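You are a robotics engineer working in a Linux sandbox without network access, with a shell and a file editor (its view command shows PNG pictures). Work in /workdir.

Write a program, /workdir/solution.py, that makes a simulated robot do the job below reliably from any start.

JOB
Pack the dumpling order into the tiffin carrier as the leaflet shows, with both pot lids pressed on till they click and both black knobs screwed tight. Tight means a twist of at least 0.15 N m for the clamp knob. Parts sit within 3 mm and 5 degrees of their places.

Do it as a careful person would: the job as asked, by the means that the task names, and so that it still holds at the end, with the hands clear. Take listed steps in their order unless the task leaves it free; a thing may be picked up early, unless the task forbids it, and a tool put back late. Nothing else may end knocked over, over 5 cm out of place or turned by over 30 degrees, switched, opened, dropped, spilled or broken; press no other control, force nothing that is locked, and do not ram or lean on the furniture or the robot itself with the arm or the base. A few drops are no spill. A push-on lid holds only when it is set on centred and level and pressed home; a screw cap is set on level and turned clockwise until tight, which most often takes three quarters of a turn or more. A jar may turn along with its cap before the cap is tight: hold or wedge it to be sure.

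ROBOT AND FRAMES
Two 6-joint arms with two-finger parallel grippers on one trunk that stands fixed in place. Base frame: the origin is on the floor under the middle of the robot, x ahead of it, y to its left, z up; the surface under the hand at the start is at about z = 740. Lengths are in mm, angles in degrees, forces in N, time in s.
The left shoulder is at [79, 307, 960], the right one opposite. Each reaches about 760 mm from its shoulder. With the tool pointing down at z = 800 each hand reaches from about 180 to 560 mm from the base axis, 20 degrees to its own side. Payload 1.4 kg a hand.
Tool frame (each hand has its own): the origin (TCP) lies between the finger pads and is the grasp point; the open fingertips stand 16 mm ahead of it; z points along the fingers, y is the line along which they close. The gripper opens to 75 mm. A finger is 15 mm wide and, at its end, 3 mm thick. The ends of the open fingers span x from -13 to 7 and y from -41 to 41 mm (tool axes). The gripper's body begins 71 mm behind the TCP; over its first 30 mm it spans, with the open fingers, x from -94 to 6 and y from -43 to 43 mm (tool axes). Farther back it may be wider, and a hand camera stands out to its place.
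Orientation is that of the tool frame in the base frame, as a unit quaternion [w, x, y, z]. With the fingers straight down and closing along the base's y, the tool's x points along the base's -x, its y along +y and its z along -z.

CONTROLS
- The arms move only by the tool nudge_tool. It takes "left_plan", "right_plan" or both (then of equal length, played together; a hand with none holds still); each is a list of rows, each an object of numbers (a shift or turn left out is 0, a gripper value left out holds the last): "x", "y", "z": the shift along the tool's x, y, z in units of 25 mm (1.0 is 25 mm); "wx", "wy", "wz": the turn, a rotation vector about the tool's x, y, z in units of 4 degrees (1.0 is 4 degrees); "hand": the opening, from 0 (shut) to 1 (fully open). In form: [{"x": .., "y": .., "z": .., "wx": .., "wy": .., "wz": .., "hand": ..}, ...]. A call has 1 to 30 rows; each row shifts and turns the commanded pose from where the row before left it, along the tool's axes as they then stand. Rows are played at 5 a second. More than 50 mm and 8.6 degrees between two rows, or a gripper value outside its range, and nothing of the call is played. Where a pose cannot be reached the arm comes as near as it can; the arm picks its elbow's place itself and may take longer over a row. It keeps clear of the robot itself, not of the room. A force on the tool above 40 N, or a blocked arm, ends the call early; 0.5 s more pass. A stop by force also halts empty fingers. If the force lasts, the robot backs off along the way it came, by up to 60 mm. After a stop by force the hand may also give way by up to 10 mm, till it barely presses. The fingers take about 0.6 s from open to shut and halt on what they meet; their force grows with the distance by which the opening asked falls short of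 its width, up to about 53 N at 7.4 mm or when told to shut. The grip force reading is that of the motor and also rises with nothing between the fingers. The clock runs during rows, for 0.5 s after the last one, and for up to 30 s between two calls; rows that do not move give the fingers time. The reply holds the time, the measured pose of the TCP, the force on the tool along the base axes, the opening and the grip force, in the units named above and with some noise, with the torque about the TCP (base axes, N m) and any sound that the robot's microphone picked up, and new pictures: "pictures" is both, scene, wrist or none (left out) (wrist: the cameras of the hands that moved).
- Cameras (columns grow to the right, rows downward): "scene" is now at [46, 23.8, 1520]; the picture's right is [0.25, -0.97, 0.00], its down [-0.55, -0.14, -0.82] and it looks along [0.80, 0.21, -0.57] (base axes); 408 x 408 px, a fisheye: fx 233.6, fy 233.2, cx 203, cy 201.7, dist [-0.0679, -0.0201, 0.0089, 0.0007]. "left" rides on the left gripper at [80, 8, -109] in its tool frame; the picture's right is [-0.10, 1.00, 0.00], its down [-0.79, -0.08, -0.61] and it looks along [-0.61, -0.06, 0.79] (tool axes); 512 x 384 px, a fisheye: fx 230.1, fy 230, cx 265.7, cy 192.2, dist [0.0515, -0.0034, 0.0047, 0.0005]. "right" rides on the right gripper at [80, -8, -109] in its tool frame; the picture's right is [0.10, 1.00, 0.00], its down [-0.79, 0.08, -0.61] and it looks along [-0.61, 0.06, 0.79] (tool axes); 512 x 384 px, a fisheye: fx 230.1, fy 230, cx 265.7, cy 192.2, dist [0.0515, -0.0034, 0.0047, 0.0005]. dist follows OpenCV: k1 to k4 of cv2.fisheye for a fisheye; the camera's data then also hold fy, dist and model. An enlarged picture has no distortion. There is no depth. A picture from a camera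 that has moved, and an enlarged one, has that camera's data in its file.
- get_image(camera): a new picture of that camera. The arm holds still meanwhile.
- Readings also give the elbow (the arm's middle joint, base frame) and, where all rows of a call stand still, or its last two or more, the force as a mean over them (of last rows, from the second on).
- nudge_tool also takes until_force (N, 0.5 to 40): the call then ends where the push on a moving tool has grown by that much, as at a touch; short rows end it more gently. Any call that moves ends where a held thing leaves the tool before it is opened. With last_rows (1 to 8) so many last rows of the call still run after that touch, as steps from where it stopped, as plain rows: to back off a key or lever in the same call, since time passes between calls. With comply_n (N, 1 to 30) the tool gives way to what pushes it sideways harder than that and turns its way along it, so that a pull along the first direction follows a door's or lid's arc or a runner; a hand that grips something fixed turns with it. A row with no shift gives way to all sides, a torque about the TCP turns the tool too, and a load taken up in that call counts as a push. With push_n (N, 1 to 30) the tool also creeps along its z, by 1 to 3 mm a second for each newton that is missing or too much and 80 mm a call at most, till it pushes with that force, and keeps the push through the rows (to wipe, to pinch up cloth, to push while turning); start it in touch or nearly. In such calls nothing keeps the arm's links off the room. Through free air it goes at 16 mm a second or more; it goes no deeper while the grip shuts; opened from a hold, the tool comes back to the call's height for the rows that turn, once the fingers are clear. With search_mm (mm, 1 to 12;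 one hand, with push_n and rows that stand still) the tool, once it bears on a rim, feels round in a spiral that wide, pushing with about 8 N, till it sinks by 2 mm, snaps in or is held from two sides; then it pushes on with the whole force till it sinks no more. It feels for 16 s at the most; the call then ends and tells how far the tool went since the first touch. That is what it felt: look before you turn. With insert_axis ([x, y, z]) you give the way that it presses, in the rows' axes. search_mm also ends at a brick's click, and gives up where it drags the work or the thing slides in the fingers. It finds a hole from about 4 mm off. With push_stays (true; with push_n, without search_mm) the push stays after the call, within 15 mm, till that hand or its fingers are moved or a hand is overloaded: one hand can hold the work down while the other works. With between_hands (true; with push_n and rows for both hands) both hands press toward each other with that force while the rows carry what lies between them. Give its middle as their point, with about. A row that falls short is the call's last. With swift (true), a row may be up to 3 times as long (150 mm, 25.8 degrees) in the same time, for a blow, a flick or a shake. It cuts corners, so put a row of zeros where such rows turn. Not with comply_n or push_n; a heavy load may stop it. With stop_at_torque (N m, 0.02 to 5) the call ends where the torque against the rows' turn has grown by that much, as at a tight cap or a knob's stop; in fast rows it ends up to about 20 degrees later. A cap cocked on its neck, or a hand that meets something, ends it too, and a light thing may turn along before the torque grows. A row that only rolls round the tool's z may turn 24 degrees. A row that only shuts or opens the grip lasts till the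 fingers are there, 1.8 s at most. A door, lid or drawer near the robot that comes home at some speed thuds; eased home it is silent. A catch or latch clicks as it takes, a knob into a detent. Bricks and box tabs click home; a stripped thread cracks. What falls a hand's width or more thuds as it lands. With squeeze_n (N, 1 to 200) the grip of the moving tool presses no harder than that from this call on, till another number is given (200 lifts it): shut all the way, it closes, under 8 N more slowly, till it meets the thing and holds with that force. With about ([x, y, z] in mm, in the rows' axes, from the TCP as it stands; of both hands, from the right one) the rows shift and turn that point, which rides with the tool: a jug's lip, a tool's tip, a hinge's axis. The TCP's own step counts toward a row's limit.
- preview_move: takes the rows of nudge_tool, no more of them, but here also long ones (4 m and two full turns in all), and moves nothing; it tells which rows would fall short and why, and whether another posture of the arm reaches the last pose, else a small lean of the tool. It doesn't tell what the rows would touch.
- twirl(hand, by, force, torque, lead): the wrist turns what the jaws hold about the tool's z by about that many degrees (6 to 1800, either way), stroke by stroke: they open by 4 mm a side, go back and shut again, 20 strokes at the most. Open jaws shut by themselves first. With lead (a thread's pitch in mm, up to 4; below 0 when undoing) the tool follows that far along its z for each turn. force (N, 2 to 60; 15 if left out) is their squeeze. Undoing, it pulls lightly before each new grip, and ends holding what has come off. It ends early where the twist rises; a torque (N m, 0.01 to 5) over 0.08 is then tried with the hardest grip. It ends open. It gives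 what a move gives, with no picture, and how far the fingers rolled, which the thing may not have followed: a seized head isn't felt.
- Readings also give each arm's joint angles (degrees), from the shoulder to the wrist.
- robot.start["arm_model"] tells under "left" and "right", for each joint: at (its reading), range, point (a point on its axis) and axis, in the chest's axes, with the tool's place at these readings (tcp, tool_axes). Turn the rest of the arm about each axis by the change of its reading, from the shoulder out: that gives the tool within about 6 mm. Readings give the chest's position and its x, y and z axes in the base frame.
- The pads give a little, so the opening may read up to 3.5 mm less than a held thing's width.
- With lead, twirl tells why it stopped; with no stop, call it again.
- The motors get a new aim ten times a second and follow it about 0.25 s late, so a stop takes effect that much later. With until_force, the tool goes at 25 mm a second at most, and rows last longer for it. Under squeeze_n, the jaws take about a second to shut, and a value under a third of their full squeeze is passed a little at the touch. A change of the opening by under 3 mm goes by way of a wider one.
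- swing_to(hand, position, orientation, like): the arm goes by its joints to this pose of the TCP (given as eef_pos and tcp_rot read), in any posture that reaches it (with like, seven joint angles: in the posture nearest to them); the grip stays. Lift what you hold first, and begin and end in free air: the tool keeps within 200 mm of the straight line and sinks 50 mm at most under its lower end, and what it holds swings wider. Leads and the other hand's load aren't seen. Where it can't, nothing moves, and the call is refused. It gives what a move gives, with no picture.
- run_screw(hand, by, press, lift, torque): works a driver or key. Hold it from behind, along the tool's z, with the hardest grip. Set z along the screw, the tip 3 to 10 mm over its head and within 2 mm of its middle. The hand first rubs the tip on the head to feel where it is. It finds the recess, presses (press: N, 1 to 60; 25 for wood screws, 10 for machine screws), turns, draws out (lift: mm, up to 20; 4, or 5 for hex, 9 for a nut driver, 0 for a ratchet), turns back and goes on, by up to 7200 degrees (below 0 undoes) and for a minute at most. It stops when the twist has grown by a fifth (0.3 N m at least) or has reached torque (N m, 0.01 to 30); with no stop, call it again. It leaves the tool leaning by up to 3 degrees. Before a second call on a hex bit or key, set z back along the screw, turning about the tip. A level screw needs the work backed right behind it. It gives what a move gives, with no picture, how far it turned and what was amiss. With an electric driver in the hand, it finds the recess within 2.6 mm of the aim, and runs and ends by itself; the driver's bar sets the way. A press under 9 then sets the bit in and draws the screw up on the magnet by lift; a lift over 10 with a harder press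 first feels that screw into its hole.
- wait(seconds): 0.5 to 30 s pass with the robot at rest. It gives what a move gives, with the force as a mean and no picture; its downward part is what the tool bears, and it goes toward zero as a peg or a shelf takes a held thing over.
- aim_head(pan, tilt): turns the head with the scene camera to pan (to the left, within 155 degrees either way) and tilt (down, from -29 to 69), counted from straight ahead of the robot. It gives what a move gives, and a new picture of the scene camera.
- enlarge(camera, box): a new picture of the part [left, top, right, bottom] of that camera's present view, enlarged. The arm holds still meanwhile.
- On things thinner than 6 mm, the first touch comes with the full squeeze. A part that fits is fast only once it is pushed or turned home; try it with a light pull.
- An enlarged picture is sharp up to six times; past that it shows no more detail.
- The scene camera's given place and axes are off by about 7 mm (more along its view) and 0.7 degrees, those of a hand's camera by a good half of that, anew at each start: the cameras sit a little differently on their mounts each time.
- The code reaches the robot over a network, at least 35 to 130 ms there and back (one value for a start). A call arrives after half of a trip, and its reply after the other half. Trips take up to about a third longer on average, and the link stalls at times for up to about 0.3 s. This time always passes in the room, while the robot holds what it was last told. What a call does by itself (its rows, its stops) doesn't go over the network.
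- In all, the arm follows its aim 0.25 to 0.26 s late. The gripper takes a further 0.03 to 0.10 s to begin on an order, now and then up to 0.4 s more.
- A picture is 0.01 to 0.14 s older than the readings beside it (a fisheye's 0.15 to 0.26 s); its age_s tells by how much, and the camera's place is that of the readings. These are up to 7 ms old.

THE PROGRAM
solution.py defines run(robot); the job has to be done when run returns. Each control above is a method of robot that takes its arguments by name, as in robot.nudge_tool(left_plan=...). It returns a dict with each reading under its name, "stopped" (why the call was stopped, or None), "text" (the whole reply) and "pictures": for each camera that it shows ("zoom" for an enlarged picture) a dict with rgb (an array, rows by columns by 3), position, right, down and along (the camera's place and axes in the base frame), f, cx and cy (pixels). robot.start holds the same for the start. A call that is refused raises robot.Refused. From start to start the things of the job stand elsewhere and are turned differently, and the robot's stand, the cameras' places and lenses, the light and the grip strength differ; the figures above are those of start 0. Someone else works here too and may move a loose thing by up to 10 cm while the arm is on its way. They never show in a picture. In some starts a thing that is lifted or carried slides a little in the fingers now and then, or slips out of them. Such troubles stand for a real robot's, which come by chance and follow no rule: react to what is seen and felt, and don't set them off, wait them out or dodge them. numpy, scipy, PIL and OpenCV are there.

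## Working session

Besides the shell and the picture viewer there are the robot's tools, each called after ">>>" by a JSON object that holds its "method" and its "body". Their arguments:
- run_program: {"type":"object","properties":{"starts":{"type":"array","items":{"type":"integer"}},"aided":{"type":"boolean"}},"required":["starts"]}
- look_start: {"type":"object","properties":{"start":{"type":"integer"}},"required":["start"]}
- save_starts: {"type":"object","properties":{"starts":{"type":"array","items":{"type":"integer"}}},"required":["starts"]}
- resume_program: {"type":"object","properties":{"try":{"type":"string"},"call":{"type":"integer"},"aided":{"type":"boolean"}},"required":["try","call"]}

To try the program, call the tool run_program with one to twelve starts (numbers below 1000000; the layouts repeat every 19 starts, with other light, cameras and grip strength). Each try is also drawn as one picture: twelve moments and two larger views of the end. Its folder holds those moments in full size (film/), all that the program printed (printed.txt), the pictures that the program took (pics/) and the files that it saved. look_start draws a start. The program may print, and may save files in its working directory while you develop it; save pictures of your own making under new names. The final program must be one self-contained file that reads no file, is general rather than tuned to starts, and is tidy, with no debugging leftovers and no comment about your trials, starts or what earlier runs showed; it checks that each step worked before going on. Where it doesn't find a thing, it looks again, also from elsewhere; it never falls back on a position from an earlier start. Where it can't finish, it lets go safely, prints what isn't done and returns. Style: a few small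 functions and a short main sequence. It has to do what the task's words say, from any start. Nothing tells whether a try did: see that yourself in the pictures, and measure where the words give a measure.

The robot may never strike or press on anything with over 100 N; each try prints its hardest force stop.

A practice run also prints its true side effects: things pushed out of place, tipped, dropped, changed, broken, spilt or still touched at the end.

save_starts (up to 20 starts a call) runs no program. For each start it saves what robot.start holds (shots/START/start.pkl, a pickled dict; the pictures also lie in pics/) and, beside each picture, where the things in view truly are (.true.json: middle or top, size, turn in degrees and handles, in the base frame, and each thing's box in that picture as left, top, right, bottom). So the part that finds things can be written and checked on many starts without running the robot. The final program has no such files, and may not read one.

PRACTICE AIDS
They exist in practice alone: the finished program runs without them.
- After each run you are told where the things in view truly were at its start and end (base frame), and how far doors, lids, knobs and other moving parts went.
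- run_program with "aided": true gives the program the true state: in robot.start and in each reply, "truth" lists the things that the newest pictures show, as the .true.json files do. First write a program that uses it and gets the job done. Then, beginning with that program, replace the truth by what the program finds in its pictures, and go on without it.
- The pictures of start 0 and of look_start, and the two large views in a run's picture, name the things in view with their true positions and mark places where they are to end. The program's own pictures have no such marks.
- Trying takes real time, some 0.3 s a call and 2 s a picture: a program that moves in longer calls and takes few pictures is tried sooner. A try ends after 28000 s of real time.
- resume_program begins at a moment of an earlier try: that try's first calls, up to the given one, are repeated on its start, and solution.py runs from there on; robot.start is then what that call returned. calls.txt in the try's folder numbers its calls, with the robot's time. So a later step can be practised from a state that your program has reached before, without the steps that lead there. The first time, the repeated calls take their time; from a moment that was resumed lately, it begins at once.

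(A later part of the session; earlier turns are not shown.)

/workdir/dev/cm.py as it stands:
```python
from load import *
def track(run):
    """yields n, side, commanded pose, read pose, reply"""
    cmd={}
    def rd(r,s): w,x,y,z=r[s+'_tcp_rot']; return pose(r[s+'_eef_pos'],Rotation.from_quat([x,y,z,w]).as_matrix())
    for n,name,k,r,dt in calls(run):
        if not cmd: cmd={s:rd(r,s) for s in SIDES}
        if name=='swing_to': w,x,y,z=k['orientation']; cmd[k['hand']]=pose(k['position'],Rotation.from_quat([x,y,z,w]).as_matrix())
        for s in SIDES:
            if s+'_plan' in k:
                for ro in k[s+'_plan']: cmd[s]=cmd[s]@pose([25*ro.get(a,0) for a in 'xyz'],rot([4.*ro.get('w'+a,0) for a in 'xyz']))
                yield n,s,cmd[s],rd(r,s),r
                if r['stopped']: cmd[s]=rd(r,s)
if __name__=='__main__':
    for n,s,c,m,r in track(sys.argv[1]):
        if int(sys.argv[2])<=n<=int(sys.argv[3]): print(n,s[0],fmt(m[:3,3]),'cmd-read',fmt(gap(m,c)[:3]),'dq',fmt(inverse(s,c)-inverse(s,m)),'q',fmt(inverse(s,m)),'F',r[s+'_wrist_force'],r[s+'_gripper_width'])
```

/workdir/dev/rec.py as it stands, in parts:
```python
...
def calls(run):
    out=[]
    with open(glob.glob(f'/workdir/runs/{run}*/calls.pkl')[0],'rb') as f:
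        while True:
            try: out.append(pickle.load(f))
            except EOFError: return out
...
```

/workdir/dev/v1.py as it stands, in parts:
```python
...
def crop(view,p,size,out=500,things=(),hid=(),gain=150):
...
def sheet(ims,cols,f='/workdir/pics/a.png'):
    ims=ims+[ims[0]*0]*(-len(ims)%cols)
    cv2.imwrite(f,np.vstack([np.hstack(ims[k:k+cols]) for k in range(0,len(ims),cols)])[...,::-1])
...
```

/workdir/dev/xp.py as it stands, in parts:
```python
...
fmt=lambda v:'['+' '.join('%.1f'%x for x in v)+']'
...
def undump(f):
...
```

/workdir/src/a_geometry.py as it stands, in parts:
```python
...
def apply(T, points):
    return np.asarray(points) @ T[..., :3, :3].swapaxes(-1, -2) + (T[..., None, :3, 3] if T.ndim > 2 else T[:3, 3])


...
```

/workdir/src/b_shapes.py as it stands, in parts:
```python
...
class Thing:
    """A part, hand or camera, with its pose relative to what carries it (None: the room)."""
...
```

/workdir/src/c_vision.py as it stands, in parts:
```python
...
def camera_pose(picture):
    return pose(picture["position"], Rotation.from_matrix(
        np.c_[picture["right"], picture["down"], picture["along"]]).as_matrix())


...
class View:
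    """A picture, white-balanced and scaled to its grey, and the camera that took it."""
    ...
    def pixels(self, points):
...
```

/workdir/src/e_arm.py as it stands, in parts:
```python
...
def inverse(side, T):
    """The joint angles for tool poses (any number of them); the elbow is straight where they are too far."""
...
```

```bash
cd /workdir/dev; export OMP_NUM_THREADS=1 OPENBLAS_NUM_THREADS=1; python3 - <<'E'
from load import *
for n,name,k,r,dt in calls('024_start16'):
    if n in (36,39,119,123,127,129,133): print(n,[l for l in r['text'].split('\n') if not l.startswith(('left_','right_','chest','head ','time')) or 'torque' in l], {a:b for a,b in k.items() if 'plan' not in a})
from cm import track
rows=[]
for run in ['021_start10','021_start13','021_start2','021_start7','024_start13','024_start16']:
    for n,s,c,m,r in track(run):
        q=inverse(s,m); d=inverse(s,c)-q
        if q[2]<50: rows.append((q[2],run,n,s[0],fmt(d),fmt(q),r[s+'_gripper_width'],r[s+'_wrist_force']))
for r in sorted(rows): print('%.1f'%r[0],*r[1:])
E
```

```text
36 ['left_torque: [0.02, 0.06, -0.01]', 'right_torque: [0.01, -0.1, -0.02]', "right joints allow a turn about the tool's z of: [10.0, -50.0]"] {}
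39 ['left_torque: [0.01, 0.05, -0.01]', 'right_torque: [-0.02, -0.01, 0.02]', "right joints allow a turn about the tool's z of: [70.0, -50.0]", 'stops so far: 1, the hardest at 40 N', 'stopped in row 5 (right hand): the force on the tool passed its limit at 40 N (the readings are from after the stop); the commanded pose is now the measured one'] {}
119 ['left_torque: [-0.06, -0.01, -0.07]', 'right_torque: [0.0, -0.01, 0.07]', "left joints allow a turn about the tool's z of: [60.0, -10.0]", 'stops so far: 1, the hardest at 40 N'] {}
123 ['left_torque: [0.02, -0.01, 0.0]', 'right_torque: [-0.02, 0.01, 0.02]', "left joints allow a turn about the tool's z of: [40.0, -10.0]", 'stops so far: 1, the hardest at 40 N'] {}
127 ['left_torque: [0.04, 0.02, 0.03]', 'right_torque: [-0.03, 0.01, 0.03]', "left joints allow a turn about the tool's z of: [40.0, -10.0]", 'stops so far: 1, the hardest at 40 N'] {}
129 ['left_torque: [-0.01, 0.0, 0.01]', 'right_torque: [-0.04, 0.0, 0.01]', "left joints allow a turn about the tool's z of: [30.0, -10.0]", 'stops so far: 1, the hardest at 40 N'] {}
133 ['left_torque: [0.04, -0.04, -0.01]', 'right_torque: [-0.01, -0.03, -0.01]', "left joints allow a turn about the tool's z of: [20.0, -10.0]", 'stops so far: 1, the hardest at 40 N'] {}
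26.0 024_start16 37 r [-0.0 0.5 -2.6 0.5 -0.0 -0.2] [5.8 85.8 26.0 23.0 -24.3 -63.7] 0.0 [-4.3, -0.8, 0.3]
26.5 024_start16 35 r [0.2 0.9 -1.4 0.2 -0.3 -0.2] [5.6 85.0 26.5 22.7 -24.3 -63.9] 0.0 [-5.6, -0.6, 0.7]
26.6 024_start16 34 r [0.2 0.4 -0.9 -0.5 -0.3 -0.3] [5.5 85.5 26.6 23.4 -24.5 -63.6] 0.0 [-2.7, 0.1, 0.1]
27.1 024_start13 57 r [-0.0 0.1 0.9 -1.5 0.3 0.2] [0.1 89.6 27.1 12.9 1.6 89.9] 0.0 [-1.0, -0.5, 0.4]
28.4 024_start16 40 r [0.1 -1.0 2.7 -2.9 -0.8 -0.6] [6.8 87.2 28.4 19.2 -29.4 -65.8] 8.0 [4.0, 0.2, -0.5]
28.8 024_start16 36 r [0.0 1.0 -4.0 0.7 0.4 0.0] [5.8 85.1 28.8 22.4 -25.1 -64.0] 0.0 [-14.8, -1.7, 2.6]
30.3 021_start10 172 l [-0.3 0.1 -2.8 0.1 -0.0 -0.2] [10.3 77.1 30.3 49.5 -13.9 99.6] 2.7 [-0.3, -0.4, -2.3]
30.6 024_start13 54 r [0.1 0.3 -0.1 -0.2 0.0 0.4] [0.0 86.0 30.6 12.5 1.8 89.6] 0.0 [0.4, -1.2, -0.7]
31.1 024_start16 39 r [-1.2 7.8 -12.7 11.5 5.8 3.2] [6.9 86.2 31.1 16.3 -30.2 -66.4] 0.0 [1.0, 1.0, 0.1]
31.2 021_start2 158 l [-0.0 -1.1 3.1 -1.8 0.2 -0.2] [5.2 77.6 31.2 48.3 -1.1 -61.2] 19.4 [-1.8, -0.2, 0.2]
31.3 021_start2 163 l [-0.3 -0.8 -1.3 0.9 -0.3 -0.0] [-28.1 58.3 31.3 78.9 -5.7 13.7] 2.5 [-1.6, 1.2, -2.0]
31.3 021_start10 171 l [-0.2 1.1 -0.7 0.4 0.1 -0.2] [10.3 79.2 31.3 44.1 -14.1 99.7] 2.7 [-1.2, -0.6, -0.2]
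31.4 021_start13 347 l [-0.1 0.5 -0.5 0.2 0.0 -0.2] [-29.1 64.8 31.4 80.6 0.4 -31.9] 41.2 [-0.7, 0.8, 0.2]
31.4 024_start13 55 r [0.0 0.7 -0.6 -0.0 0.4 0.2] [0.1 85.5 31.4 12.3 1.3 89.9] 0.0 [-2.1, 0.2, 1.1]
31.4 024_start16 134 l [-0.1 2.6 -5.0 3.0 0.4 -0.2] [-42.4 88.7 31.4 1.4 -5.1 -103.4] 24.3 [0.3, -0.7, 0.5]
31.8 021_start10 170 l [-0.2 1.3 -1.2 0.0 0.2 -0.5] [10.3 79.0 31.8 44.5 -14.1 99.9] 24.5 [-0.7, 0.0, 1.2]
31.8 021_start13 345 l [-0.1 0.9 -0.9 0.5 0.0 -0.2] [-29.1 64.5 31.8 80.3 0.4 -31.9] 33.2 [-0.9, -0.5, -0.3]
32.3 024_start16 54 r [-0.1 1.2 -2.7 1.6 0.3 -0.1] [2.4 81.2 32.3 20.4 -22.3 -66.1] 0.0 [-3.6, 0.3, 0.3]
32.4 024_start13 38 l [0.0 0.5 -0.3 0.2 0.2 -0.1] [-44.3 84.4 32.4 4.9 -11.2 52.5] 2.4 [-2.3, 1.7, 0.9]
32.5 024_start16 133 l [-0.1 3.6 -6.0 3.5 0.3 -0.2] [-42.4 87.7 32.5 0.9 -5.0 -103.3] 14.4 [-1.6, 2.1, 2.3]
32.5 024_start16 55 r [-0.1 1.5 -2.9 2.0 0.3 -0.1] [2.4 80.9 32.5 19.9 -22.3 -66.1] 0.0 [-4.2, -1.1, 0.4]
32.6 021_start2 161 l [-0.1 -0.7 -1.8 0.2 -0.2 -0.3] [5.4 74.0 32.6 51.6 -0.8 -61.2] 2.5 [-0.7, -0.4, -1.9]
32.7 021_start2 157 l [-0.1 0.1 0.5 -0.1 0.1 -0.2] [5.1 76.5 32.7 47.3 -0.9 -61.3] 19.4 [-5.2, 0.0, 0.2]
32.9 024_start13 37 l [0.0 0.6 -0.7 0.8 0.0 -0.0] [-44.3 84.3 32.9 4.4 -11.1 52.5] 27.4 [-1.5, 0.7, 0.3]
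32.9 024_start16 32 r [0.0 0.7 -0.9 0.5 -0.2 -0.2] [5.3 80.6 32.9 22.5 -24.5 -64.1] 0.0 [-0.3, 0.2, -0.5]
33.0 024_start16 132 l [-0.1 2.5 -4.8 2.3 0.5 -0.2] [-42.3 86.9 33.0 2.3 -5.2 -103.3] 14.4 [-1.2, 0.7, 0.6]
33.1 024_start16 31 r [0.0 0.8 -1.0 0.6 -0.2 -0.2] [5.3 80.6 33.1 22.4 -24.5 -64.1] 0.0 [-2.1, 0.1, 0.4]
34.0 024_start16 57 r [-0.1 -0.1 0.6 -0.2 0.4 -0.3] [2.0 81.8 34.0 17.5 -22.1 -66.2] 0.0 [-1.2, -0.5, 0.7]
34.4 021_start2 160 l [-0.2 -0.7 1.7 -1.5 0.4 -0.5] [5.5 76.2 34.4 46.8 -1.5 -60.9] 2.5 [-1.1, -0.1, -0.3]
34.5 024_start16 130 l [-0.1 2.4 -6.4 2.0 0.4 -0.2] [-42.4 86.1 34.5 1.8 -5.3 -103.4] 14.4 [-1.4, 1.8, 0.3]
34.8 024_start16 131 l [-0.1 3.0 -6.7 2.6 0.4 -0.2] [-42.3 85.9 34.8 1.6 -5.2 -103.3] 14.4 [-1.6, 1.1, 0.4]
35.1 021_start13 110 r [0.0 -1.0 0.2 -0.1 0.1 -0.1] [34.2 71.2 35.1 75.6 1.8 94.2] 24.8 [-0.6, -0.9, -1.3]
35.1 024_start16 58 r [-0.2 0.3 0.2 -0.2 0.4 -0.2] [2.1 80.8 35.1 17.5 -22.0 -66.4] 0.0 [-2.0, -0.3, 0.3]
35.3 024_start13 39 l [0.0 -1.2 -0.6 -1.6 0.1 0.1] [-44.2 80.8 35.3 9.4 -11.2 52.4] 2.4 [1.4, -2.3, -2.2]
35.3 024_start16 61 r [-0.1 0.2 0.7 0.3 0.3 0.0] [2.1 83.2 35.3 15.1 -22.6 -66.5] 0.0 [0.7, 0.3, 1.4]
35.4 024_start16 59 r [-0.1 0.6 -0.2 -0.2 0.2 -0.1] [2.0 80.7 35.4 17.5 -21.8 -66.4] 0.0 [0.2, -0.7, 0.8]
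35.7 024_start16 129 l [-0.1 1.8 -6.3 1.7 0.0 -0.2] [-42.5 85.8 35.7 0.0 -4.4 -103.7] 14.4 [0.3, -0.8, -1.2]
35.7 021_start2 159 l [-0.2 -0.1 0.5 -0.1 0.3 -0.4] [5.4 75.7 35.7 45.4 -1.3 -61.1] 19.4 [1.4, 0.0, -0.2]
36.5 021_start13 104 r [-0.0 -0.1 0.9 -0.6 0.3 0.0] [34.3 71.3 36.5 74.2 1.9 94.2] 38.4 [-0.9, -0.3, -0.2]
36.5 021_start13 105 r [0.0 -0.2 1.2 -0.6 0.4 0.3] [34.1 71.1 36.5 74.0 2.0 93.9] 38.4 [-0.8, 0.3, -0.4]
37.0 021_start13 332 l [-0.1 0.2 -0.5 0.2 0.1 -0.3] [-29.0 65.3 37.0 76.0 -0.1 -30.9] 21.2 [1.4, -0.5, 0.4]
37.2 021_start10 129 l [-0.1 -0.7 -0.2 0.2 0.0 -0.0] [-20.9 70.4 37.2 74.5 2.4 -96.1] 24.8 [-0.6, -0.1, -0.6]
38.3 021_start10 113 r [-0.2 0.2 -1.2 0.6 -0.0 -0.0] [35.4 67.5 38.3 54.3 -11.5 32.4] 24.8 [-0.7, -0.7, 0.0]
38.4 021_start10 125 l [-0.2 0.6 -0.0 -0.1 0.1 -0.2] [-20.8 70.4 38.4 73.3 2.4 -95.9] 38.1 [-0.7, 1.1, 1.0]
38.8 021_start13 299 l [0.1 -0.6 0.6 -0.2 -0.0 -0.1] [15.0 65.1 38.8 75.1 -1.1 -32.1] 21.8 [-0.4, 0.3, -0.4]
39.5 021_start13 109 r [0.0 -0.4 0.5 -0.1 0.0 -0.2] [34.2 73.2 39.5 69.4 1.8 94.3] 24.8 [-0.7, -0.1, 0.4]
39.7 024_start13 52 r [0.0 0.6 -0.7 0.0 0.2 0.3] [0.3 80.6 39.7 9.0 0.7 90.1] 0.0 [-2.5, 0.4, 0.7]
39.9 021_start13 108 r [0.0 0.2 0.1 0.1 -0.2 0.0] [34.2 72.6 39.9 69.3 2.0 94.1] 38.4 [0.1, -0.6, 0.3]
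40.1 021_start13 334 l [-0.1 -0.0 0.7 -0.5 0.1 -0.2] [-29.0 69.9 40.1 68.8 -0.6 -31.1] 21.2 [-0.1, -0.1, 0.3]
40.2 021_start13 102 r [0.2 0.1 -0.1 0.0 -0.0 0.3] [34.4 69.1 40.2 72.0 1.3 94.4] 38.4 [-1.0, 0.3, 0.6]
40.5 024_start16 127 l [0.1 0.7 -2.9 -0.5 0.0 -0.5] [-43.4 77.4 40.5 4.6 -3.2 -103.3] 14.4 [0.5, 0.1, -0.9]
40.5 021_start10 123 l [-0.1 0.3 0.1 -0.4 -0.0 -0.3] [-20.7 68.7 40.5 72.8 2.3 -95.8] 38.1 [-1.1, 0.2, -0.2]
40.7 021_start13 107 r [0.0 0.3 -0.1 0.1 -0.1 0.0] [34.2 72.3 40.7 68.9 1.8 94.1] 38.4 [-2.2, -2.1, -0.1]
40.8 021_start10 127 l [-0.0 0.4 0.5 -0.4 -0.0 -0.0] [-21.0 72.1 40.8 69.1 2.4 -96.1] 38.1 [0.6, 0.0, 0.2]
40.9 021_start13 336 l [-0.1 0.2 -0.4 0.2 0.2 -0.2] [-28.7 69.4 40.9 68.3 -1.1 -31.2] 21.2 [-0.9, 1.8, 0.2]
40.9 021_start7 126 r [0.2 -0.8 0.1 -0.1 0.1 -0.1] [35.8 68.6 40.9 73.8 2.7 98.6] 25.0 [1.0, -0.8, 1.0]
40.9 021_start2 154 l [0.1 -0.1 1.0 -0.5 -0.1 -0.3] [5.4 70.0 40.9 45.6 -1.6 -61.1] 19.4 [0.6, 0.4, 0.6]
41.1 021_start7 121 r [0.2 0.0 0.7 -0.5 0.4 0.1] [35.6 69.4 41.1 72.8 2.5 98.6] 37.8 [0.2, 0.1, 0.4]
41.2 021_start13 335 l [-0.1 -0.0 -0.3 0.1 0.3 -0.0] [-28.8 69.7 41.2 68.1 -1.3 -31.4] 21.2 [-0.6, 0.2, -1.3]
41.3 021_start10 128 l [-0.1 0.2 0.0 0.0 0.1 -0.1] [-21.0 72.4 41.3 68.7 2.4 -96.0] 24.8 [0.6, -0.3, 0.9]
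41.3 021_start2 153 l [0.0 0.5 0.3 -0.3 -0.1 -0.4] [5.4 69.4 41.3 45.6 -1.6 -60.9] 19.4 [-0.7, 0.1, 1.0]
41.4 021_start2 155 l [0.1 -0.1 1.0 -0.8 -0.2 -0.2] [5.3 69.7 41.4 45.8 -1.5 -61.2] 19.4 [-1.4, 0.1, 0.2]
41.6 021_start10 380 l [-0.0 -0.2 -0.5 0.4 0.1 -0.1] [-38.1 60.9 41.6 74.7 3.2 -37.9] 23.8 [-2.1, 2.5, 0.2]
41.6 021_start2 150 l [0.0 0.0 0.7 -0.5 0.0 -0.4] [5.5 69.9 41.6 45.5 -1.9 -60.9] 19.4 [-0.6, -0.5, 1.1]
41.6 021_start7 119 r [0.0 0.5 0.1 0.2 -0.1 0.1] [35.8 68.4 41.6 72.7 3.0 98.5] 37.8 [0.7, 0.1, -0.3]
42.1 021_start13 58 r [-0.1 -0.5 -0.6 0.4 0.1 -0.1] [34.2 67.3 42.1 55.3 -9.5 32.2] 37.2 [-0.4, -0.8, 0.2]
42.1 024_start16 122 l [-0.5 1.5 -2.1 1.2 0.9 -0.1] [-15.6 83.1 42.1 -3.7 -7.2 -100.9] 14.4 [-1.5, 1.6, 1.1]
42.5 021_start2 152 l [0.0 0.7 -0.5 0.3 -0.3 -0.2] [5.4 68.9 42.5 44.9 -1.4 -61.2] 19.4 [1.1, 0.1, -0.3]
42.5 021_start10 109 r [-0.2 0.4 0.1 -0.4 0.1 -0.3] [35.4 70.1 42.5 47.2 -11.5 32.8] 38.1 [-1.3, -1.1, 0.5]
42.7 024_start16 121 l [-0.5 1.9 -2.7 1.4 0.7 -0.4] [-15.6 82.7 42.7 -3.8 -7.0 -100.7] 28.2 [-3.3, 2.3, 2.2]
42.8 021_start7 123 r [0.2 -0.3 1.5 -0.7 0.3 -0.1] [35.9 71.5 42.8 68.8 2.6 98.8] 37.8 [0.2, 0.1, -0.1]
42.9 021_start10 112 r [-0.3 0.2 -0.1 0.2 -0.0 -0.0] [35.5 70.5 42.9 47.1 -11.5 32.5] 24.8 [1.9, 1.1, 1.5]
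43.0 021_start2 151 l [-0.0 0.4 -0.5 0.2 -0.2 -0.1] [5.5 69.1 43.0 44.6 -1.4 -61.3] 19.4 [0.0, 0.4, 0.1]
43.1 021_start2 39 r [-0.0 -0.7 0.5 -0.4 0.0 0.1] [42.7 66.8 43.1 69.4 -2.3 28.2] 24.7 [3.3, 3.7, -0.9]
43.3 021_start7 93 r [-0.2 -1.0 0.5 -0.6 0.1 -0.1] [36.9 66.7 43.3 73.3 2.8 -95.8] 33.6 [-0.4, 0.5, -0.5]
43.3 021_start13 339 l [-0.2 0.3 -0.1 -0.0 0.3 -0.3] [-28.8 68.0 43.3 66.2 -0.4 -31.5] 21.2 [0.0, -0.7, -0.6]
43.5 021_start10 111 r [-0.2 0.9 -0.7 0.3 0.1 -0.2] [35.5 69.8 43.5 47.1 -11.7 32.6] 38.1 [-1.3, -1.0, 0.0]
43.6 021_start2 31 r [0.2 1.2 -1.4 0.4 -0.2 0.3] [42.3 66.6 43.6 69.6 -2.4 27.5] 39.1 [-0.2, -0.2, 0.2]
43.7 021_start13 75 r [-0.0 -0.6 -0.3 0.3 0.2 -0.1] [24.6 67.3 43.7 70.3 1.1 -50.8] 43.8 [-0.2, -0.1, -0.9]
43.8 021_start10 247 r [0.2 0.3 0.4 -0.4 0.1 0.2] [29.8 62.3 43.8 79.2 5.2 30.4] 39.1 [0.4, 0.0, -0.3]
43.8 024_start16 123 l [-0.3 -0.3 -2.9 -0.3 -0.0 -0.6] [-15.8 70.6 43.8 10.9 -6.3 -100.4] 14.4 [2.0, 0.1, -1.1]
43.9 024_start16 120 l [-0.5 2.1 -3.1 1.2 0.8 -0.2] [-15.5 82.0 43.9 -4.2 -7.4 -100.8] 28.2 [-3.7, 2.4, 2.2]
43.9 021_start7 88 r [-0.3 0.2 1.1 -0.6 0.4 -0.4] [37.0 66.7 43.9 71.8 2.4 -95.3] 47.0 [0.3, 1.1, 0.2]
44.2 021_start10 110 r [-0.2 0.6 -0.5 0.4 0.1 -0.1] [35.5 70.0 44.2 46.3 -11.6 32.5] 38.1 [0.8, 1.2, 1.0]
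44.2 021_start7 124 r [0.2 0.2 0.8 -0.3 0.2 -0.1] [35.8 70.6 44.2 68.1 2.7 98.6] 37.8 [0.0, 0.8, 0.2]
44.2 021_start13 67 r [0.1 0.5 -0.8 0.5 0.2 -0.5] [24.5 67.2 44.2 70.0 1.2 -50.5] 57.2 [-1.1, -0.1, -0.8]
44.4 024_start16 119 l [-0.5 1.8 -2.7 1.5 0.5 -0.1] [-15.5 81.6 44.4 -4.5 -7.2 -101.1] 28.2 [-3.2, 2.5, 1.4]
44.4 021_start13 338 l [-0.2 0.6 -0.5 0.4 0.2 -0.3] [-28.7 67.1 44.4 65.2 -0.4 -31.4] 21.2 [0.1, -0.6, -1.1]
44.4 021_start13 298 l [0.1 -0.9 0.1 0.1 -0.2 -0.0] [14.9 66.4 44.4 68.6 -1.0 -32.1] 21.8 [-0.6, -0.4, 0.0]
44.4 021_start13 296 l [0.1 -0.9 0.1 0.1 -0.2 -0.0] [14.9 66.4 44.4 68.6 -1.0 -32.1] 21.8 [0.5, 0.2, 0.1]
44.5 021_start13 70 r [0.0 0.6 0.2 -0.2 0.3 -0.2] [24.7 67.2 44.5 69.1 0.9 -50.6] 57.2 [0.5, 0.6, 1.4]
44.7 021_start7 152 r [0.2 0.6 -0.7 0.2 0.1 -0.0] [26.4 60.4 44.7 47.3 2.1 1.5] 5.8 [1.0, 0.6, 0.4]
44.8 021_start10 168 l [0.1 1.9 -2.3 1.3 -0.4 0.3] [11.0 70.4 44.8 39.5 -14.8 100.4] 24.5 [-0.9, -0.2, -0.5]
44.8 021_start7 125 r [0.2 0.1 0.1 -0.1 0.0 -0.2] [35.8 70.7 44.8 67.9 2.8 98.7] 25.0 [-1.5, 0.1, 0.3]
45.0 021_start2 33 r [0.0 0.8 -0.2 -0.1 -0.2 0.2] [42.8 66.3 45.0 67.8 -2.2 27.9] 39.1 [0.9, -1.0, 1.0]
45.0 021_start10 153 r [-0.3 -0.2 1.6 -1.1 0.2 -0.4] [29.2 60.2 45.0 38.0 -12.2 16.3] 30.9 [0.4, -0.5, 0.8]
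45.1 021_start7 150 r [0.2 0.7 -1.2 0.3 -0.0 -0.0] [26.5 60.3 45.1 47.1 2.3 1.5] 29.8 [0.1, -1.1, 0.5]
45.2 021_start7 89 r [-0.3 0.2 0.7 -0.4 0.5 -0.4] [37.0 66.4 45.2 71.0 2.4 -95.4] 47.0 [-1.0, -0.4, 0.0]
45.3 021_start13 69 r [0.1 0.4 -0.2 0.0 0.4 -0.1] [24.7 67.4 45.3 68.8 0.7 -50.8] 57.2 [-1.2, -0.1, 0.7]
45.5 021_start13 71 r [0.0 0.8 -0.6 0.4 0.4 -0.1] [24.7 67.1 45.5 68.5 0.8 -50.8] 57.2 [-0.5, 0.0, 0.9]
45.6 021_start13 154 l [0.1 -0.8 -0.1 -0.4 0.3 0.0] [-42.5 50.0 45.6 76.6 -6.6 44.3] 2.6 [0.3, -0.3, -2.4]
45.6 021_start13 131 r [-0.2 0.2 0.9 -0.7 0.1 -0.2] [22.9 62.3 45.6 33.0 -2.0 4.4] 29.8 [1.0, 1.8, 0.4]
45.6 021_start13 341 l [-0.2 0.5 -0.4 0.1 0.1 -0.2] [-29.0 66.8 45.6 64.2 0.1 -31.7] 21.2 [0.0, -0.6, -0.5]
45.7 021_start10 155 r [-0.2 -0.0 0.9 -0.7 0.1 -0.1] [29.1 60.1 45.7 37.5 -12.0 16.0] 5.4 [0.2, 0.0, 1.8]
45.8 021_start13 129 r [-0.4 0.3 0.1 -0.5 0.6 -0.2] [23.1 62.0 45.8 33.0 -2.0 4.1] 29.8 [-1.5, -0.4, -0.7]
45.8 021_start13 290 l [0.1 0.4 0.4 -0.3 -0.3 -0.2] [14.9 66.1 45.8 67.2 -0.6 -31.9] 39.6 [0.6, 0.1, 0.4]
45.9 021_start13 344 l [-0.2 1.4 0.0 -1.1 -0.0 -0.1] [-28.9 66.9 45.9 63.9 0.2 -31.8] 33.2 [-1.3, 0.6, 0.4]
45.9 021_start7 84 r [-0.5 0.5 -0.5 0.1 0.0 -0.5] [37.7 65.5 45.9 71.2 2.5 -94.7] 47.0 [-2.6, -2.2, -0.6]
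46.0 021_start10 415 l [-0.0 -0.5 -0.1 0.0 0.0 0.1] [-37.8 62.3 46.0 73.4 2.1 -36.6] 23.8 [-1.6, 1.0, -0.1]
46.0 021_start13 133 r [-0.2 0.2 0.4 -0.3 0.3 -0.3] [22.8 62.3 46.0 32.6 -2.1 4.5] 5.6 [-0.8, -0.7, 0.5]
46.1 021_start13 55 r [-0.3 0.7 -1.0 0.3 0.5 -0.6] [34.5 68.8 46.1 49.4 -10.1 33.1] 50.0 [-1.5, -0.3, -0.3]
46.1 021_start13 343 l [-0.1 1.4 -0.2 -0.8 -0.0 -0.1] [-29.0 66.9 46.1 63.7 0.2 -31.8] 21.2 [1.3, -0.3, 4.4]
46.2 021_start13 57 r [-0.1 0.4 -0.4 0.2 0.1 -0.1] [34.2 69.2 46.2 49.5 -9.5 32.3] 37.2 [0.0, -0.3, -0.1]
46.3 021_start7 85 r [-0.5 0.7 -0.9 0.5 0.1 -0.5] [37.7 65.2 46.3 70.8 2.5 -94.6] 47.0 [-1.6, -0.6, 0.3]
46.4 021_start13 56 r [-0.3 0.8 -0.6 0.5 0.5 -0.2] [34.4 68.8 46.4 49.2 -9.9 32.3] 50.0 [0.3, 1.3, 0.3]
46.4 021_start10 105 r [-0.3 0.0 0.6 -0.6 -0.3 -0.2] [36.1 65.8 46.4 48.6 -11.8 33.2] 38.1 [0.2, -0.4, 1.0]
46.5 021_start2 74 r [-0.0 -1.3 1.0 -0.6 0.0 -0.0] [36.4 65.0 46.5 68.3 -2.5 -55.4] 37.1 [0.3, -0.2, -1.2]
46.5 021_start13 85 r [0.0 0.4 -0.4 0.3 0.1 0.3] [34.4 65.7 46.5 68.9 1.3 -40.9] 37.8 [-1.0, -0.6, 0.2]
46.5 021_start10 167 l [0.1 2.0 -2.1 0.9 -0.5 0.2] [11.0 69.1 46.5 39.0 -14.5 100.4] 24.5 [-0.2, -0.1, -0.5]
46.6 021_start13 330 l [-0.0 -0.8 -0.0 0.1 -0.0 0.1] [15.3 65.1 46.6 67.5 -0.8 -31.6] 21.2 [0.1, -0.1, -0.4]
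46.7 021_start13 130 r [-0.3 0.4 0.2 0.1 0.1 -0.0] [22.9 62.0 46.7 31.5 -1.5 4.0] 29.8 [1.2, 0.7, -0.2]
46.8 021_start10 151 r [-0.3 0.9 -0.8 0.5 0.2 -0.2] [29.2 59.1 46.8 36.6 -12.1 16.1] 30.9 [-2.0, -1.0, 0.4]
46.8 021_start13 289 l [0.1 0.5 -0.2 -0.0 -0.1 -0.4] [14.9 65.8 46.8 66.7 -0.8 -31.5] 39.6 [-0.9, -0.3, 0.5]
46.9 021_start10 255 r [0.1 0.0 -1.2 0.9 -0.1 -0.1] [31.0 59.3 46.9 79.7 5.3 30.2] 22.1 [0.1, -0.6, -0.7]
47.0 021_start13 74 r [-0.0 0.2 0.0 0.0 0.3 -0.2] [24.7 69.6 47.0 65.0 0.9 -50.7] 43.8 [2.2, 1.4, 1.2]
47.0 021_start7 87 r [-0.2 0.7 -0.9 0.6 0.2 -0.3] [37.0 65.8 47.0 69.9 2.7 -95.3] 47.0 [0.5, 0.0, -0.2]
47.1 021_start13 73 r [-0.0 0.4 -0.1 0.1 0.4 -0.1] [24.6 69.4 47.1 64.9 0.9 -50.8] 57.2 [0.3, 0.6, 0.5]
47.1 021_start2 148 l [-0.1 -0.0 0.7 -0.4 -0.2 -0.5] [5.5 65.3 47.1 44.3 -1.5 -61.1] 19.4 [0.0, 0.4, 0.3]
47.2 021_start10 152 r [-0.3 0.5 -0.4 0.2 0.1 -0.1] [29.1 59.8 47.2 36.5 -12.0 16.1] 30.9 [0.4, 0.6, 0.5]
47.3 021_start13 88 r [0.1 -0.3 0.9 -0.5 0.3 0.1] [34.3 66.1 47.3 67.6 1.0 -40.5] 37.8 [-0.3, -0.7, -0.7]
47.3 021_start13 87 r [0.1 -0.2 0.6 -0.5 0.2 0.1] [34.3 66.6 47.3 67.8 1.2 -40.4] 37.8 [-0.7, -1.6, -1.1]
47.3 021_start2 36 r [-0.1 1.0 0.0 -0.1 -0.2 0.2] [42.9 67.8 47.3 63.2 -2.0 28.1] 39.1 [-0.7, -0.3, -0.3]
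47.4 021_start13 93 r [0.1 -0.6 -0.5 0.6 0.1 -0.0] [34.5 65.2 47.4 67.9 1.1 -40.4] 24.4 [1.0, 0.2, 0.8]
47.4 021_start10 107 r [-0.2 0.7 -0.4 0.1 -0.3 -0.1] [35.9 65.1 47.4 47.8 -11.9 33.3] 38.1 [-4.2, -2.6, -0.4]
47.4 024_start16 41 r [0.5 0.3 2.4 -2.4 -1.5 -0.7] [8.5 72.5 47.4 13.8 -29.1 -63.2] 8.0 [3.1, 0.5, -0.8]
47.6 021_start13 326 l [0.2 0.3 0.3 -0.2 -0.3 -0.1] [15.1 65.2 47.6 66.4 -0.5 -31.5] 38.6 [-0.3, 0.5, 1.3]
47.6 021_start10 106 r [-0.3 0.7 -0.2 0.1 -0.4 0.1] [36.0 64.8 47.6 47.4 -11.7 33.0] 38.1 [0.1, 1.1, -0.7]
47.6 021_start2 38 r [-0.1 0.4 -0.2 -0.2 0.0 0.0] [42.8 68.7 47.6 63.4 -2.3 28.3] 24.7 [0.0, -1.2, -0.3]
47.6 021_start13 292 l [0.1 0.1 0.2 -0.6 -0.2 -0.2] [14.9 68.5 47.6 63.8 -0.7 -32.1] 39.6 [-1.4, -0.7, 0.6]
47.7 021_start7 91 r [-0.3 0.5 0.1 -0.1 0.3 -0.3] [37.0 68.2 47.7 67.0 2.6 -95.5] 47.0 [-0.4, 0.8, -0.3]
47.7 021_start13 294 l [0.1 0.3 0.5 -0.5 -0.0 -0.2] [15.0 68.3 47.7 63.5 -1.1 -31.9] 39.6 [-0.9, -0.2, 0.6]
47.8 021_start13 293 l [0.1 0.5 0.3 -0.2 -0.3 -0.1] [14.9 67.9 47.8 63.1 -0.6 -32.1] 39.6 [0.5, -0.4, -0.6]
47.8 021_start13 152 l [0.1 -1.0 -0.5 -1.1 0.2 -0.2] [-6.2 68.5 47.8 33.1 -0.8 72.1] 2.6 [-1.4, 0.7, -1.5]
47.9 021_start2 35 r [-0.1 0.6 -0.2 -0.2 0.0 -0.0] [42.9 68.1 47.9 63.3 -2.4 28.4] 39.1 [-0.8, -0.3, 0.6]
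47.9 021_start7 136 l [-0.1 0.3 0.4 -1.0 -0.2 0.1] [-14.9 53.6 47.9 58.7 -2.4 6.5] 30.1 [-1.3, 0.6, -0.9]
47.9 021_start13 324 l [0.2 0.7 0.1 -0.2 -0.2 -0.1] [15.1 64.8 47.9 66.5 -0.5 -31.3] 38.6 [-0.5, -0.1, 0.8]
48.1 021_start13 233 l [0.1 0.1 -1.5 0.9 -0.0 0.0] [9.9 60.4 48.1 69.6 -0.5 -2.0] 22.6 [0.4, 0.4, 0.4]
48.1 021_start13 295 l [0.1 -0.1 0.1 -0.0 -0.1 0.0] [15.0 68.7 48.1 63.0 -1.0 -32.2] 21.6 [-0.5, 0.6, 0.0]
48.2 021_start13 325 l [0.2 0.4 -0.2 -0.0 -0.2 -0.3] [15.1 65.1 48.2 66.2 -0.5 -31.2] 38.6 [-0.2, -0.6, 0.8]
48.2 021_start13 265 l [0.1 -0.2 -0.9 0.8 -0.1 0.1] [8.7 60.5 48.2 69.3 -0.6 7.1] 21.6 [0.9, 0.0, 0.1]
48.3 021_start13 149 l [0.1 0.7 -0.3 -0.5 -0.1 -0.3] [-6.1 70.8 48.3 28.3 -0.3 72.2] 24.4 [-0.8, -0.2, -0.6]
48.3 021_start2 68 r [0.1 0.5 -0.8 0.6 -0.4 -0.2] [36.2 64.1 48.3 67.2 -2.1 -55.8] 49.7 [-1.1, -0.4, 0.4]
48.3 021_start13 323 l [0.2 0.4 -0.0 -0.0 -0.1 -0.1] [15.1 65.1 48.3 66.1 -0.7 -31.5] 38.6 [-1.0, 0.3, 0.1]
48.3 021_start13 287 l [0.1 0.4 -0.1 -0.1 0.0 -0.2] [14.6 64.4 48.3 66.0 -0.3 -32.8] 39.6 [-2.4, -0.2, -0.1]
48.4 021_start7 92 r [-0.2 0.4 -0.5 0.3 0.2 -0.3] [37.0 68.3 48.4 66.6 2.7 -95.6] 33.6 [1.0, -0.1, 0.2]
48.5 021_start2 37 r [-0.1 1.1 -1.1 0.5 -0.2 0.0] [42.8 68.1 48.5 62.7 -2.1 28.3] 39.1 [0.5, 1.2, 0.6]
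48.6 021_start7 148 r [0.2 -0.1 0.8 -0.6 0.1 -0.0] [26.5 55.8 48.6 48.5 2.2 1.5] 29.8 [-3.6, -1.6, -1.4]
48.7 021_start10 406 l [-0.3 0.5 -0.4 0.2 0.2 -0.2] [-37.6 62.7 48.7 70.1 1.8 -36.9] 39.1 [-0.4, 0.5, 0.9]
48.8 021_start13 321 l [0.2 0.7 -0.9 0.6 -0.2 0.1] [14.9 63.8 48.8 66.3 -0.7 -32.1] 38.6 [-0.6, 0.6, -0.6]
48.9 021_start10 103 r [-0.2 1.1 -1.3 0.7 -0.3 -0.4] [36.3 63.6 48.9 47.9 -11.9 33.5] 38.1 [-0.6, -0.8, 0.1]
49.0 021_start13 211 l [0.1 0.6 -0.7 0.4 -0.0 0.3] [-39.5 60.2 49.0 56.0 1.7 -42.4] 24.2 [0.4, 0.0, 0.1]
49.2 021_start10 48 l [0.0 0.1 0.4 -0.3 -0.3 0.4] [-35.6 63.9 49.2 68.8 1.3 59.3] 38.8 [-0.2, 0.7, -0.1]
49.2 021_start10 47 l [-0.0 0.2 0.4 -0.2 -0.3 0.4] [-35.6 63.8 49.2 68.8 1.3 59.3] 38.8 [-0.9, 1.0, 0.2]
49.2 021_start13 53 r [0.0 0.5 -0.1 -0.1 -0.1 0.2] [35.0 64.2 49.2 51.1 -10.4 33.1] 50.0 [-3.4, -2.5, -0.8]
49.2 021_start2 70 r [0.1 0.5 -0.2 0.3 -0.2 -0.1] [36.2 64.4 49.2 65.8 -2.4 -55.9] 49.7 [0.4, -0.7, 0.0]
49.2 021_start7 571 l [0.2 -1.2 -0.3 0.5 -0.0 -0.1] [8.4 64.0 49.2 67.6 -0.6 -82.2] 2.6 [0.9, 1.1, -0.1]
49.3 021_start7 140 l [0.1 -0.4 1.6 -0.8 -0.4 0.1] [-15.1 53.5 49.3 56.6 -2.5 6.1] 30.1 [1.1, -0.5, 0.7]
49.4 021_start13 90 r [0.2 0.0 0.7 -0.6 0.2 0.1] [34.4 67.8 49.4 63.7 1.1 -40.4] 37.8 [-0.7, -0.5, 0.0]
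49.4 021_start13 151 l [0.0 0.9 -0.6 0.1 0.1 -0.1] [-6.1 70.4 49.4 27.0 -0.7 71.9] 2.6 [-1.4, 0.5, 0.8]
49.5 021_start13 150 l [0.1 1.0 -0.7 -0.2 -0.3 -0.2] [-6.2 70.4 49.5 27.2 -0.3 72.0] 24.4 [-1.3, -0.7, 1.2]
49.6 021_start13 117 r [-0.3 -0.5 -0.3 0.3 0.4 -0.4] [0.7 64.4 49.6 68.6 2.4 61.0] 30.8 [-0.5, 0.8, -1.4]
49.6 021_start7 147 r [0.2 0.3 0.0 0.1 -0.3 0.4] [26.4 55.5 49.6 47.6 2.6 0.9] 29.8 [0.2, -0.7, -0.7]
49.7 021_start13 50 r [0.1 0.6 -0.5 0.3 -0.1 0.2] [34.8 63.3 49.7 51.5 -10.4 33.2] 50.0 [0.4, 0.2, 0.4]
49.7 021_start13 328 l [0.2 0.4 0.3 -0.3 -0.4 -0.0] [15.1 67.2 49.7 62.3 -0.5 -31.5] 38.6 [0.7, 0.1, 0.4]
49.7 021_start10 663 l [-0.2 -0.2 0.0 -0.3 0.1 -0.1] [-42.2 55.2 49.7 65.4 4.1 -41.9] 0.0 [-0.2, 0.6, -0.4]
49.8 021_start10 664 l [-0.0 -0.1 0.0 -0.3 -0.1 -0.1] [-42.3 55.1 49.8 65.4 4.3 -41.9] 8.2 [-1.7, -0.1, -0.2]
49.8 021_start10 623 l [-0.0 -1.2 0.9 -0.8 0.0 0.0] [-42.3 55.4 49.8 65.4 3.9 -42.0] 22.8 [0.8, 1.2, -1.0]
49.9 021_start10 661 l [-0.2 -0.1 -0.1 -0.1 0.2 -0.1] [-42.1 55.1 49.9 65.3 4.0 -41.9] 0.0 [0.9, -1.3, 1.0]
49.9 021_start10 408 l [-0.1 -0.1 0.5 -0.5 0.1 -0.2] [-37.8 63.3 49.9 68.6 2.0 -36.1] 39.1 [-1.6, 0.2, -0.3]
49.9 021_start7 143 l [0.0 0.2 0.4 -0.5 -0.1 -0.1] [-15.0 56.0 49.9 53.1 -2.7 6.1] 30.1 [-1.3, 0.6, -0.1]
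50.0 021_start10 58 l [-0.1 -0.9 0.1 0.0 -0.1 0.1] [-35.7 63.7 50.0 68.1 1.3 60.2] 24.8 [0.1, 0.1, -1.0]
```

```bash
cd /workdir/dev; export OMP_NUM_THREADS=1 OPENBLAS_NUM_THREADS=1; ls ../runs/024_start16/pics | head -150 | grep -v json | tr '\n' ' '; ls ../runs/021_start7/*align*.look | head -30 | tr '\n' ' '
```

```text
000_left.png 000_right.png 000_scene.png 001_scene.png 003_zoom.png 004_zoom.png 005_zoom.png 006_zoom.png 007_zoom.png 008_zoom.png 009_zoom.png 010_zoom.png 011_zoom.png 012_zoom.png 013_left.png 015_zoom.png 017_left.png 020_left.png 023_left.png 026_right.png 027_zoom.png 029_right.png 032_right.png 035_right.png 041_right.png 047_right.png 055_zoom.png 056_zoom.png 057_zoom.png 058_zoom.png 059_zoom.png 060_zoom.png 061_zoom.png 062_zoom.png 063_zoom.png 064_zoom.png 068_right.png 073_right.png 080_zoom.png 081_zoom.png 082_zoom.png 083_zoom.png 084_zoom.png 085_zoom.png 086_zoom.png 087_zoom.png 088_zoom.png 089_zoom.png 092_right.png 096_right.png 102_right.png 105_right.png 110_right.png 113_right.png 115_right.png 121_right.png 123_right.png 130_right.png 135_left.png 140_left.png 141_zoom.png 148_left.png 149_zoom.png 150_zoom.png 153_left.png 162_left.png 167_zoom.png 168_zoom.png 169_zoom.png 170_zoom.png 171_zoom.png 172_zoom.png 173_zoom.png 174_zoom.png 175_zoom.png ../runs/021_start7/0172_align_check_held.look ../runs/021_start7/0182_align_check_held.look ../runs/021_start7/0192_align_check_held.look ../runs/021_start7/0202_align_check_held.look ../runs/021_start7/0209_align_check_held.look ../runs/021_start7/0240_align_check_held.look ../runs/021_start7/0242_align_check_held.look ../runs/021_start7/0245_align_check_held.look ../runs/021_start7/0261_align_check_held.look ../runs/021_start7/0264_align_check_held.look ../runs/021_start7/0269_align_check_held.look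 ../runs/021_start7/0271_align_check_held.look ../runs/021_start7/0276_align_check_held.look ../runs/021_start7/0280_align_check_held.look ../runs/021_start7/0338_align_check_held.look ../runs/021_start7/0342_align_check_held.look ../runs/021_start7/0347_align_check_held.look ../runs/021_start7/0370_align_check_held.look ../runs/021_start7/0380_align_check_held.look ../runs/021_start7/0390_align_check_held.look ../runs/021_start7/0396_align_check_held.look ../runs/021_start7/0406_align_check_held.look ../runs/021_start7/0411_align_check_held.look ../runs/021_start7/0445_align_check_held.look ../runs/021_start7/0449_align_check_held.look ../runs/021_start7/0453_align_check_held.look ../runs/021_start7/0455_align_check_held.look ../runs/021_start7/0484_align_check_held.look ../runs/021_start7/0490_align_check_held.look ../runs/021_start7/0492_align_check_held.look 
```

```bash
cd /workdir/dev; export OMP_NUM_THREADS=1 OPENBLAS_NUM_THREADS=1; python3 - <<'E'
from v1 import *
import json
ims=[]
def draw(view,hand,parts,size=330):
    p=apply(hand.T,(20,0,-80)); out=512
    im=crop(view,p,size,out,gain=230)
    uv=view.pixels(p); h=view.f[0]*size/2/norm(p-view.camera.at); s=out/(2*h)
    for sh,col in parts:
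      for pts,*_ in sh.blocks:
        q=((view.pixels(apply(hand.T,pts))-uv)*s+out/2).astype(np.int32)
        cv2.polylines(im,[cv2.convexHull(q)],True,col,1)
    return im
for run,n in (('024_start16',126),):
    views,things,hid,hand=undump(glob.glob(f'/workdir/runs/{run}/{n:04d}*.look')[0])
    for k in ('149_zoom','150_zoom'):
        j=json.load(open(f'/workdir/runs/{run}/pics/{k}.json')); j['rgb']=cv2.imread(f'/workdir/runs/{run}/pics/{k}.png')[...,::-1]
        w=pickle.load(open(f'/workdir/runs/{run}/ready.pkl','rb'))
        v=View(j,Thing('c',camera_pose(j))); v.picture=j
    ims.append(draw(v,hand,[(hand.shape,(255,0,0)),(CAMERA_SHAPE,(0,255,0))]))
for run,n in (('021_start7',182),('021_start7',202),('021_start7',396),('021_start7',406),('021_start10',None)):
    f=glob.glob(f'/workdir/runs/{run}/{n:04d}*.look')[0] if n else [f for f in sorted(glob.glob(f'/workdir/runs/{run}/*align*.look')) if os.path.getsize(f)>8e5][0]
    views,things,hid,hand=undump(f)
    ims.append(draw(views[-1],hand,[(hand.shape,(255,0,0)),(CAMERA_SHAPE,(0,255,0))]))
sheet(ims,3)
E
```

```text
(no output)
```

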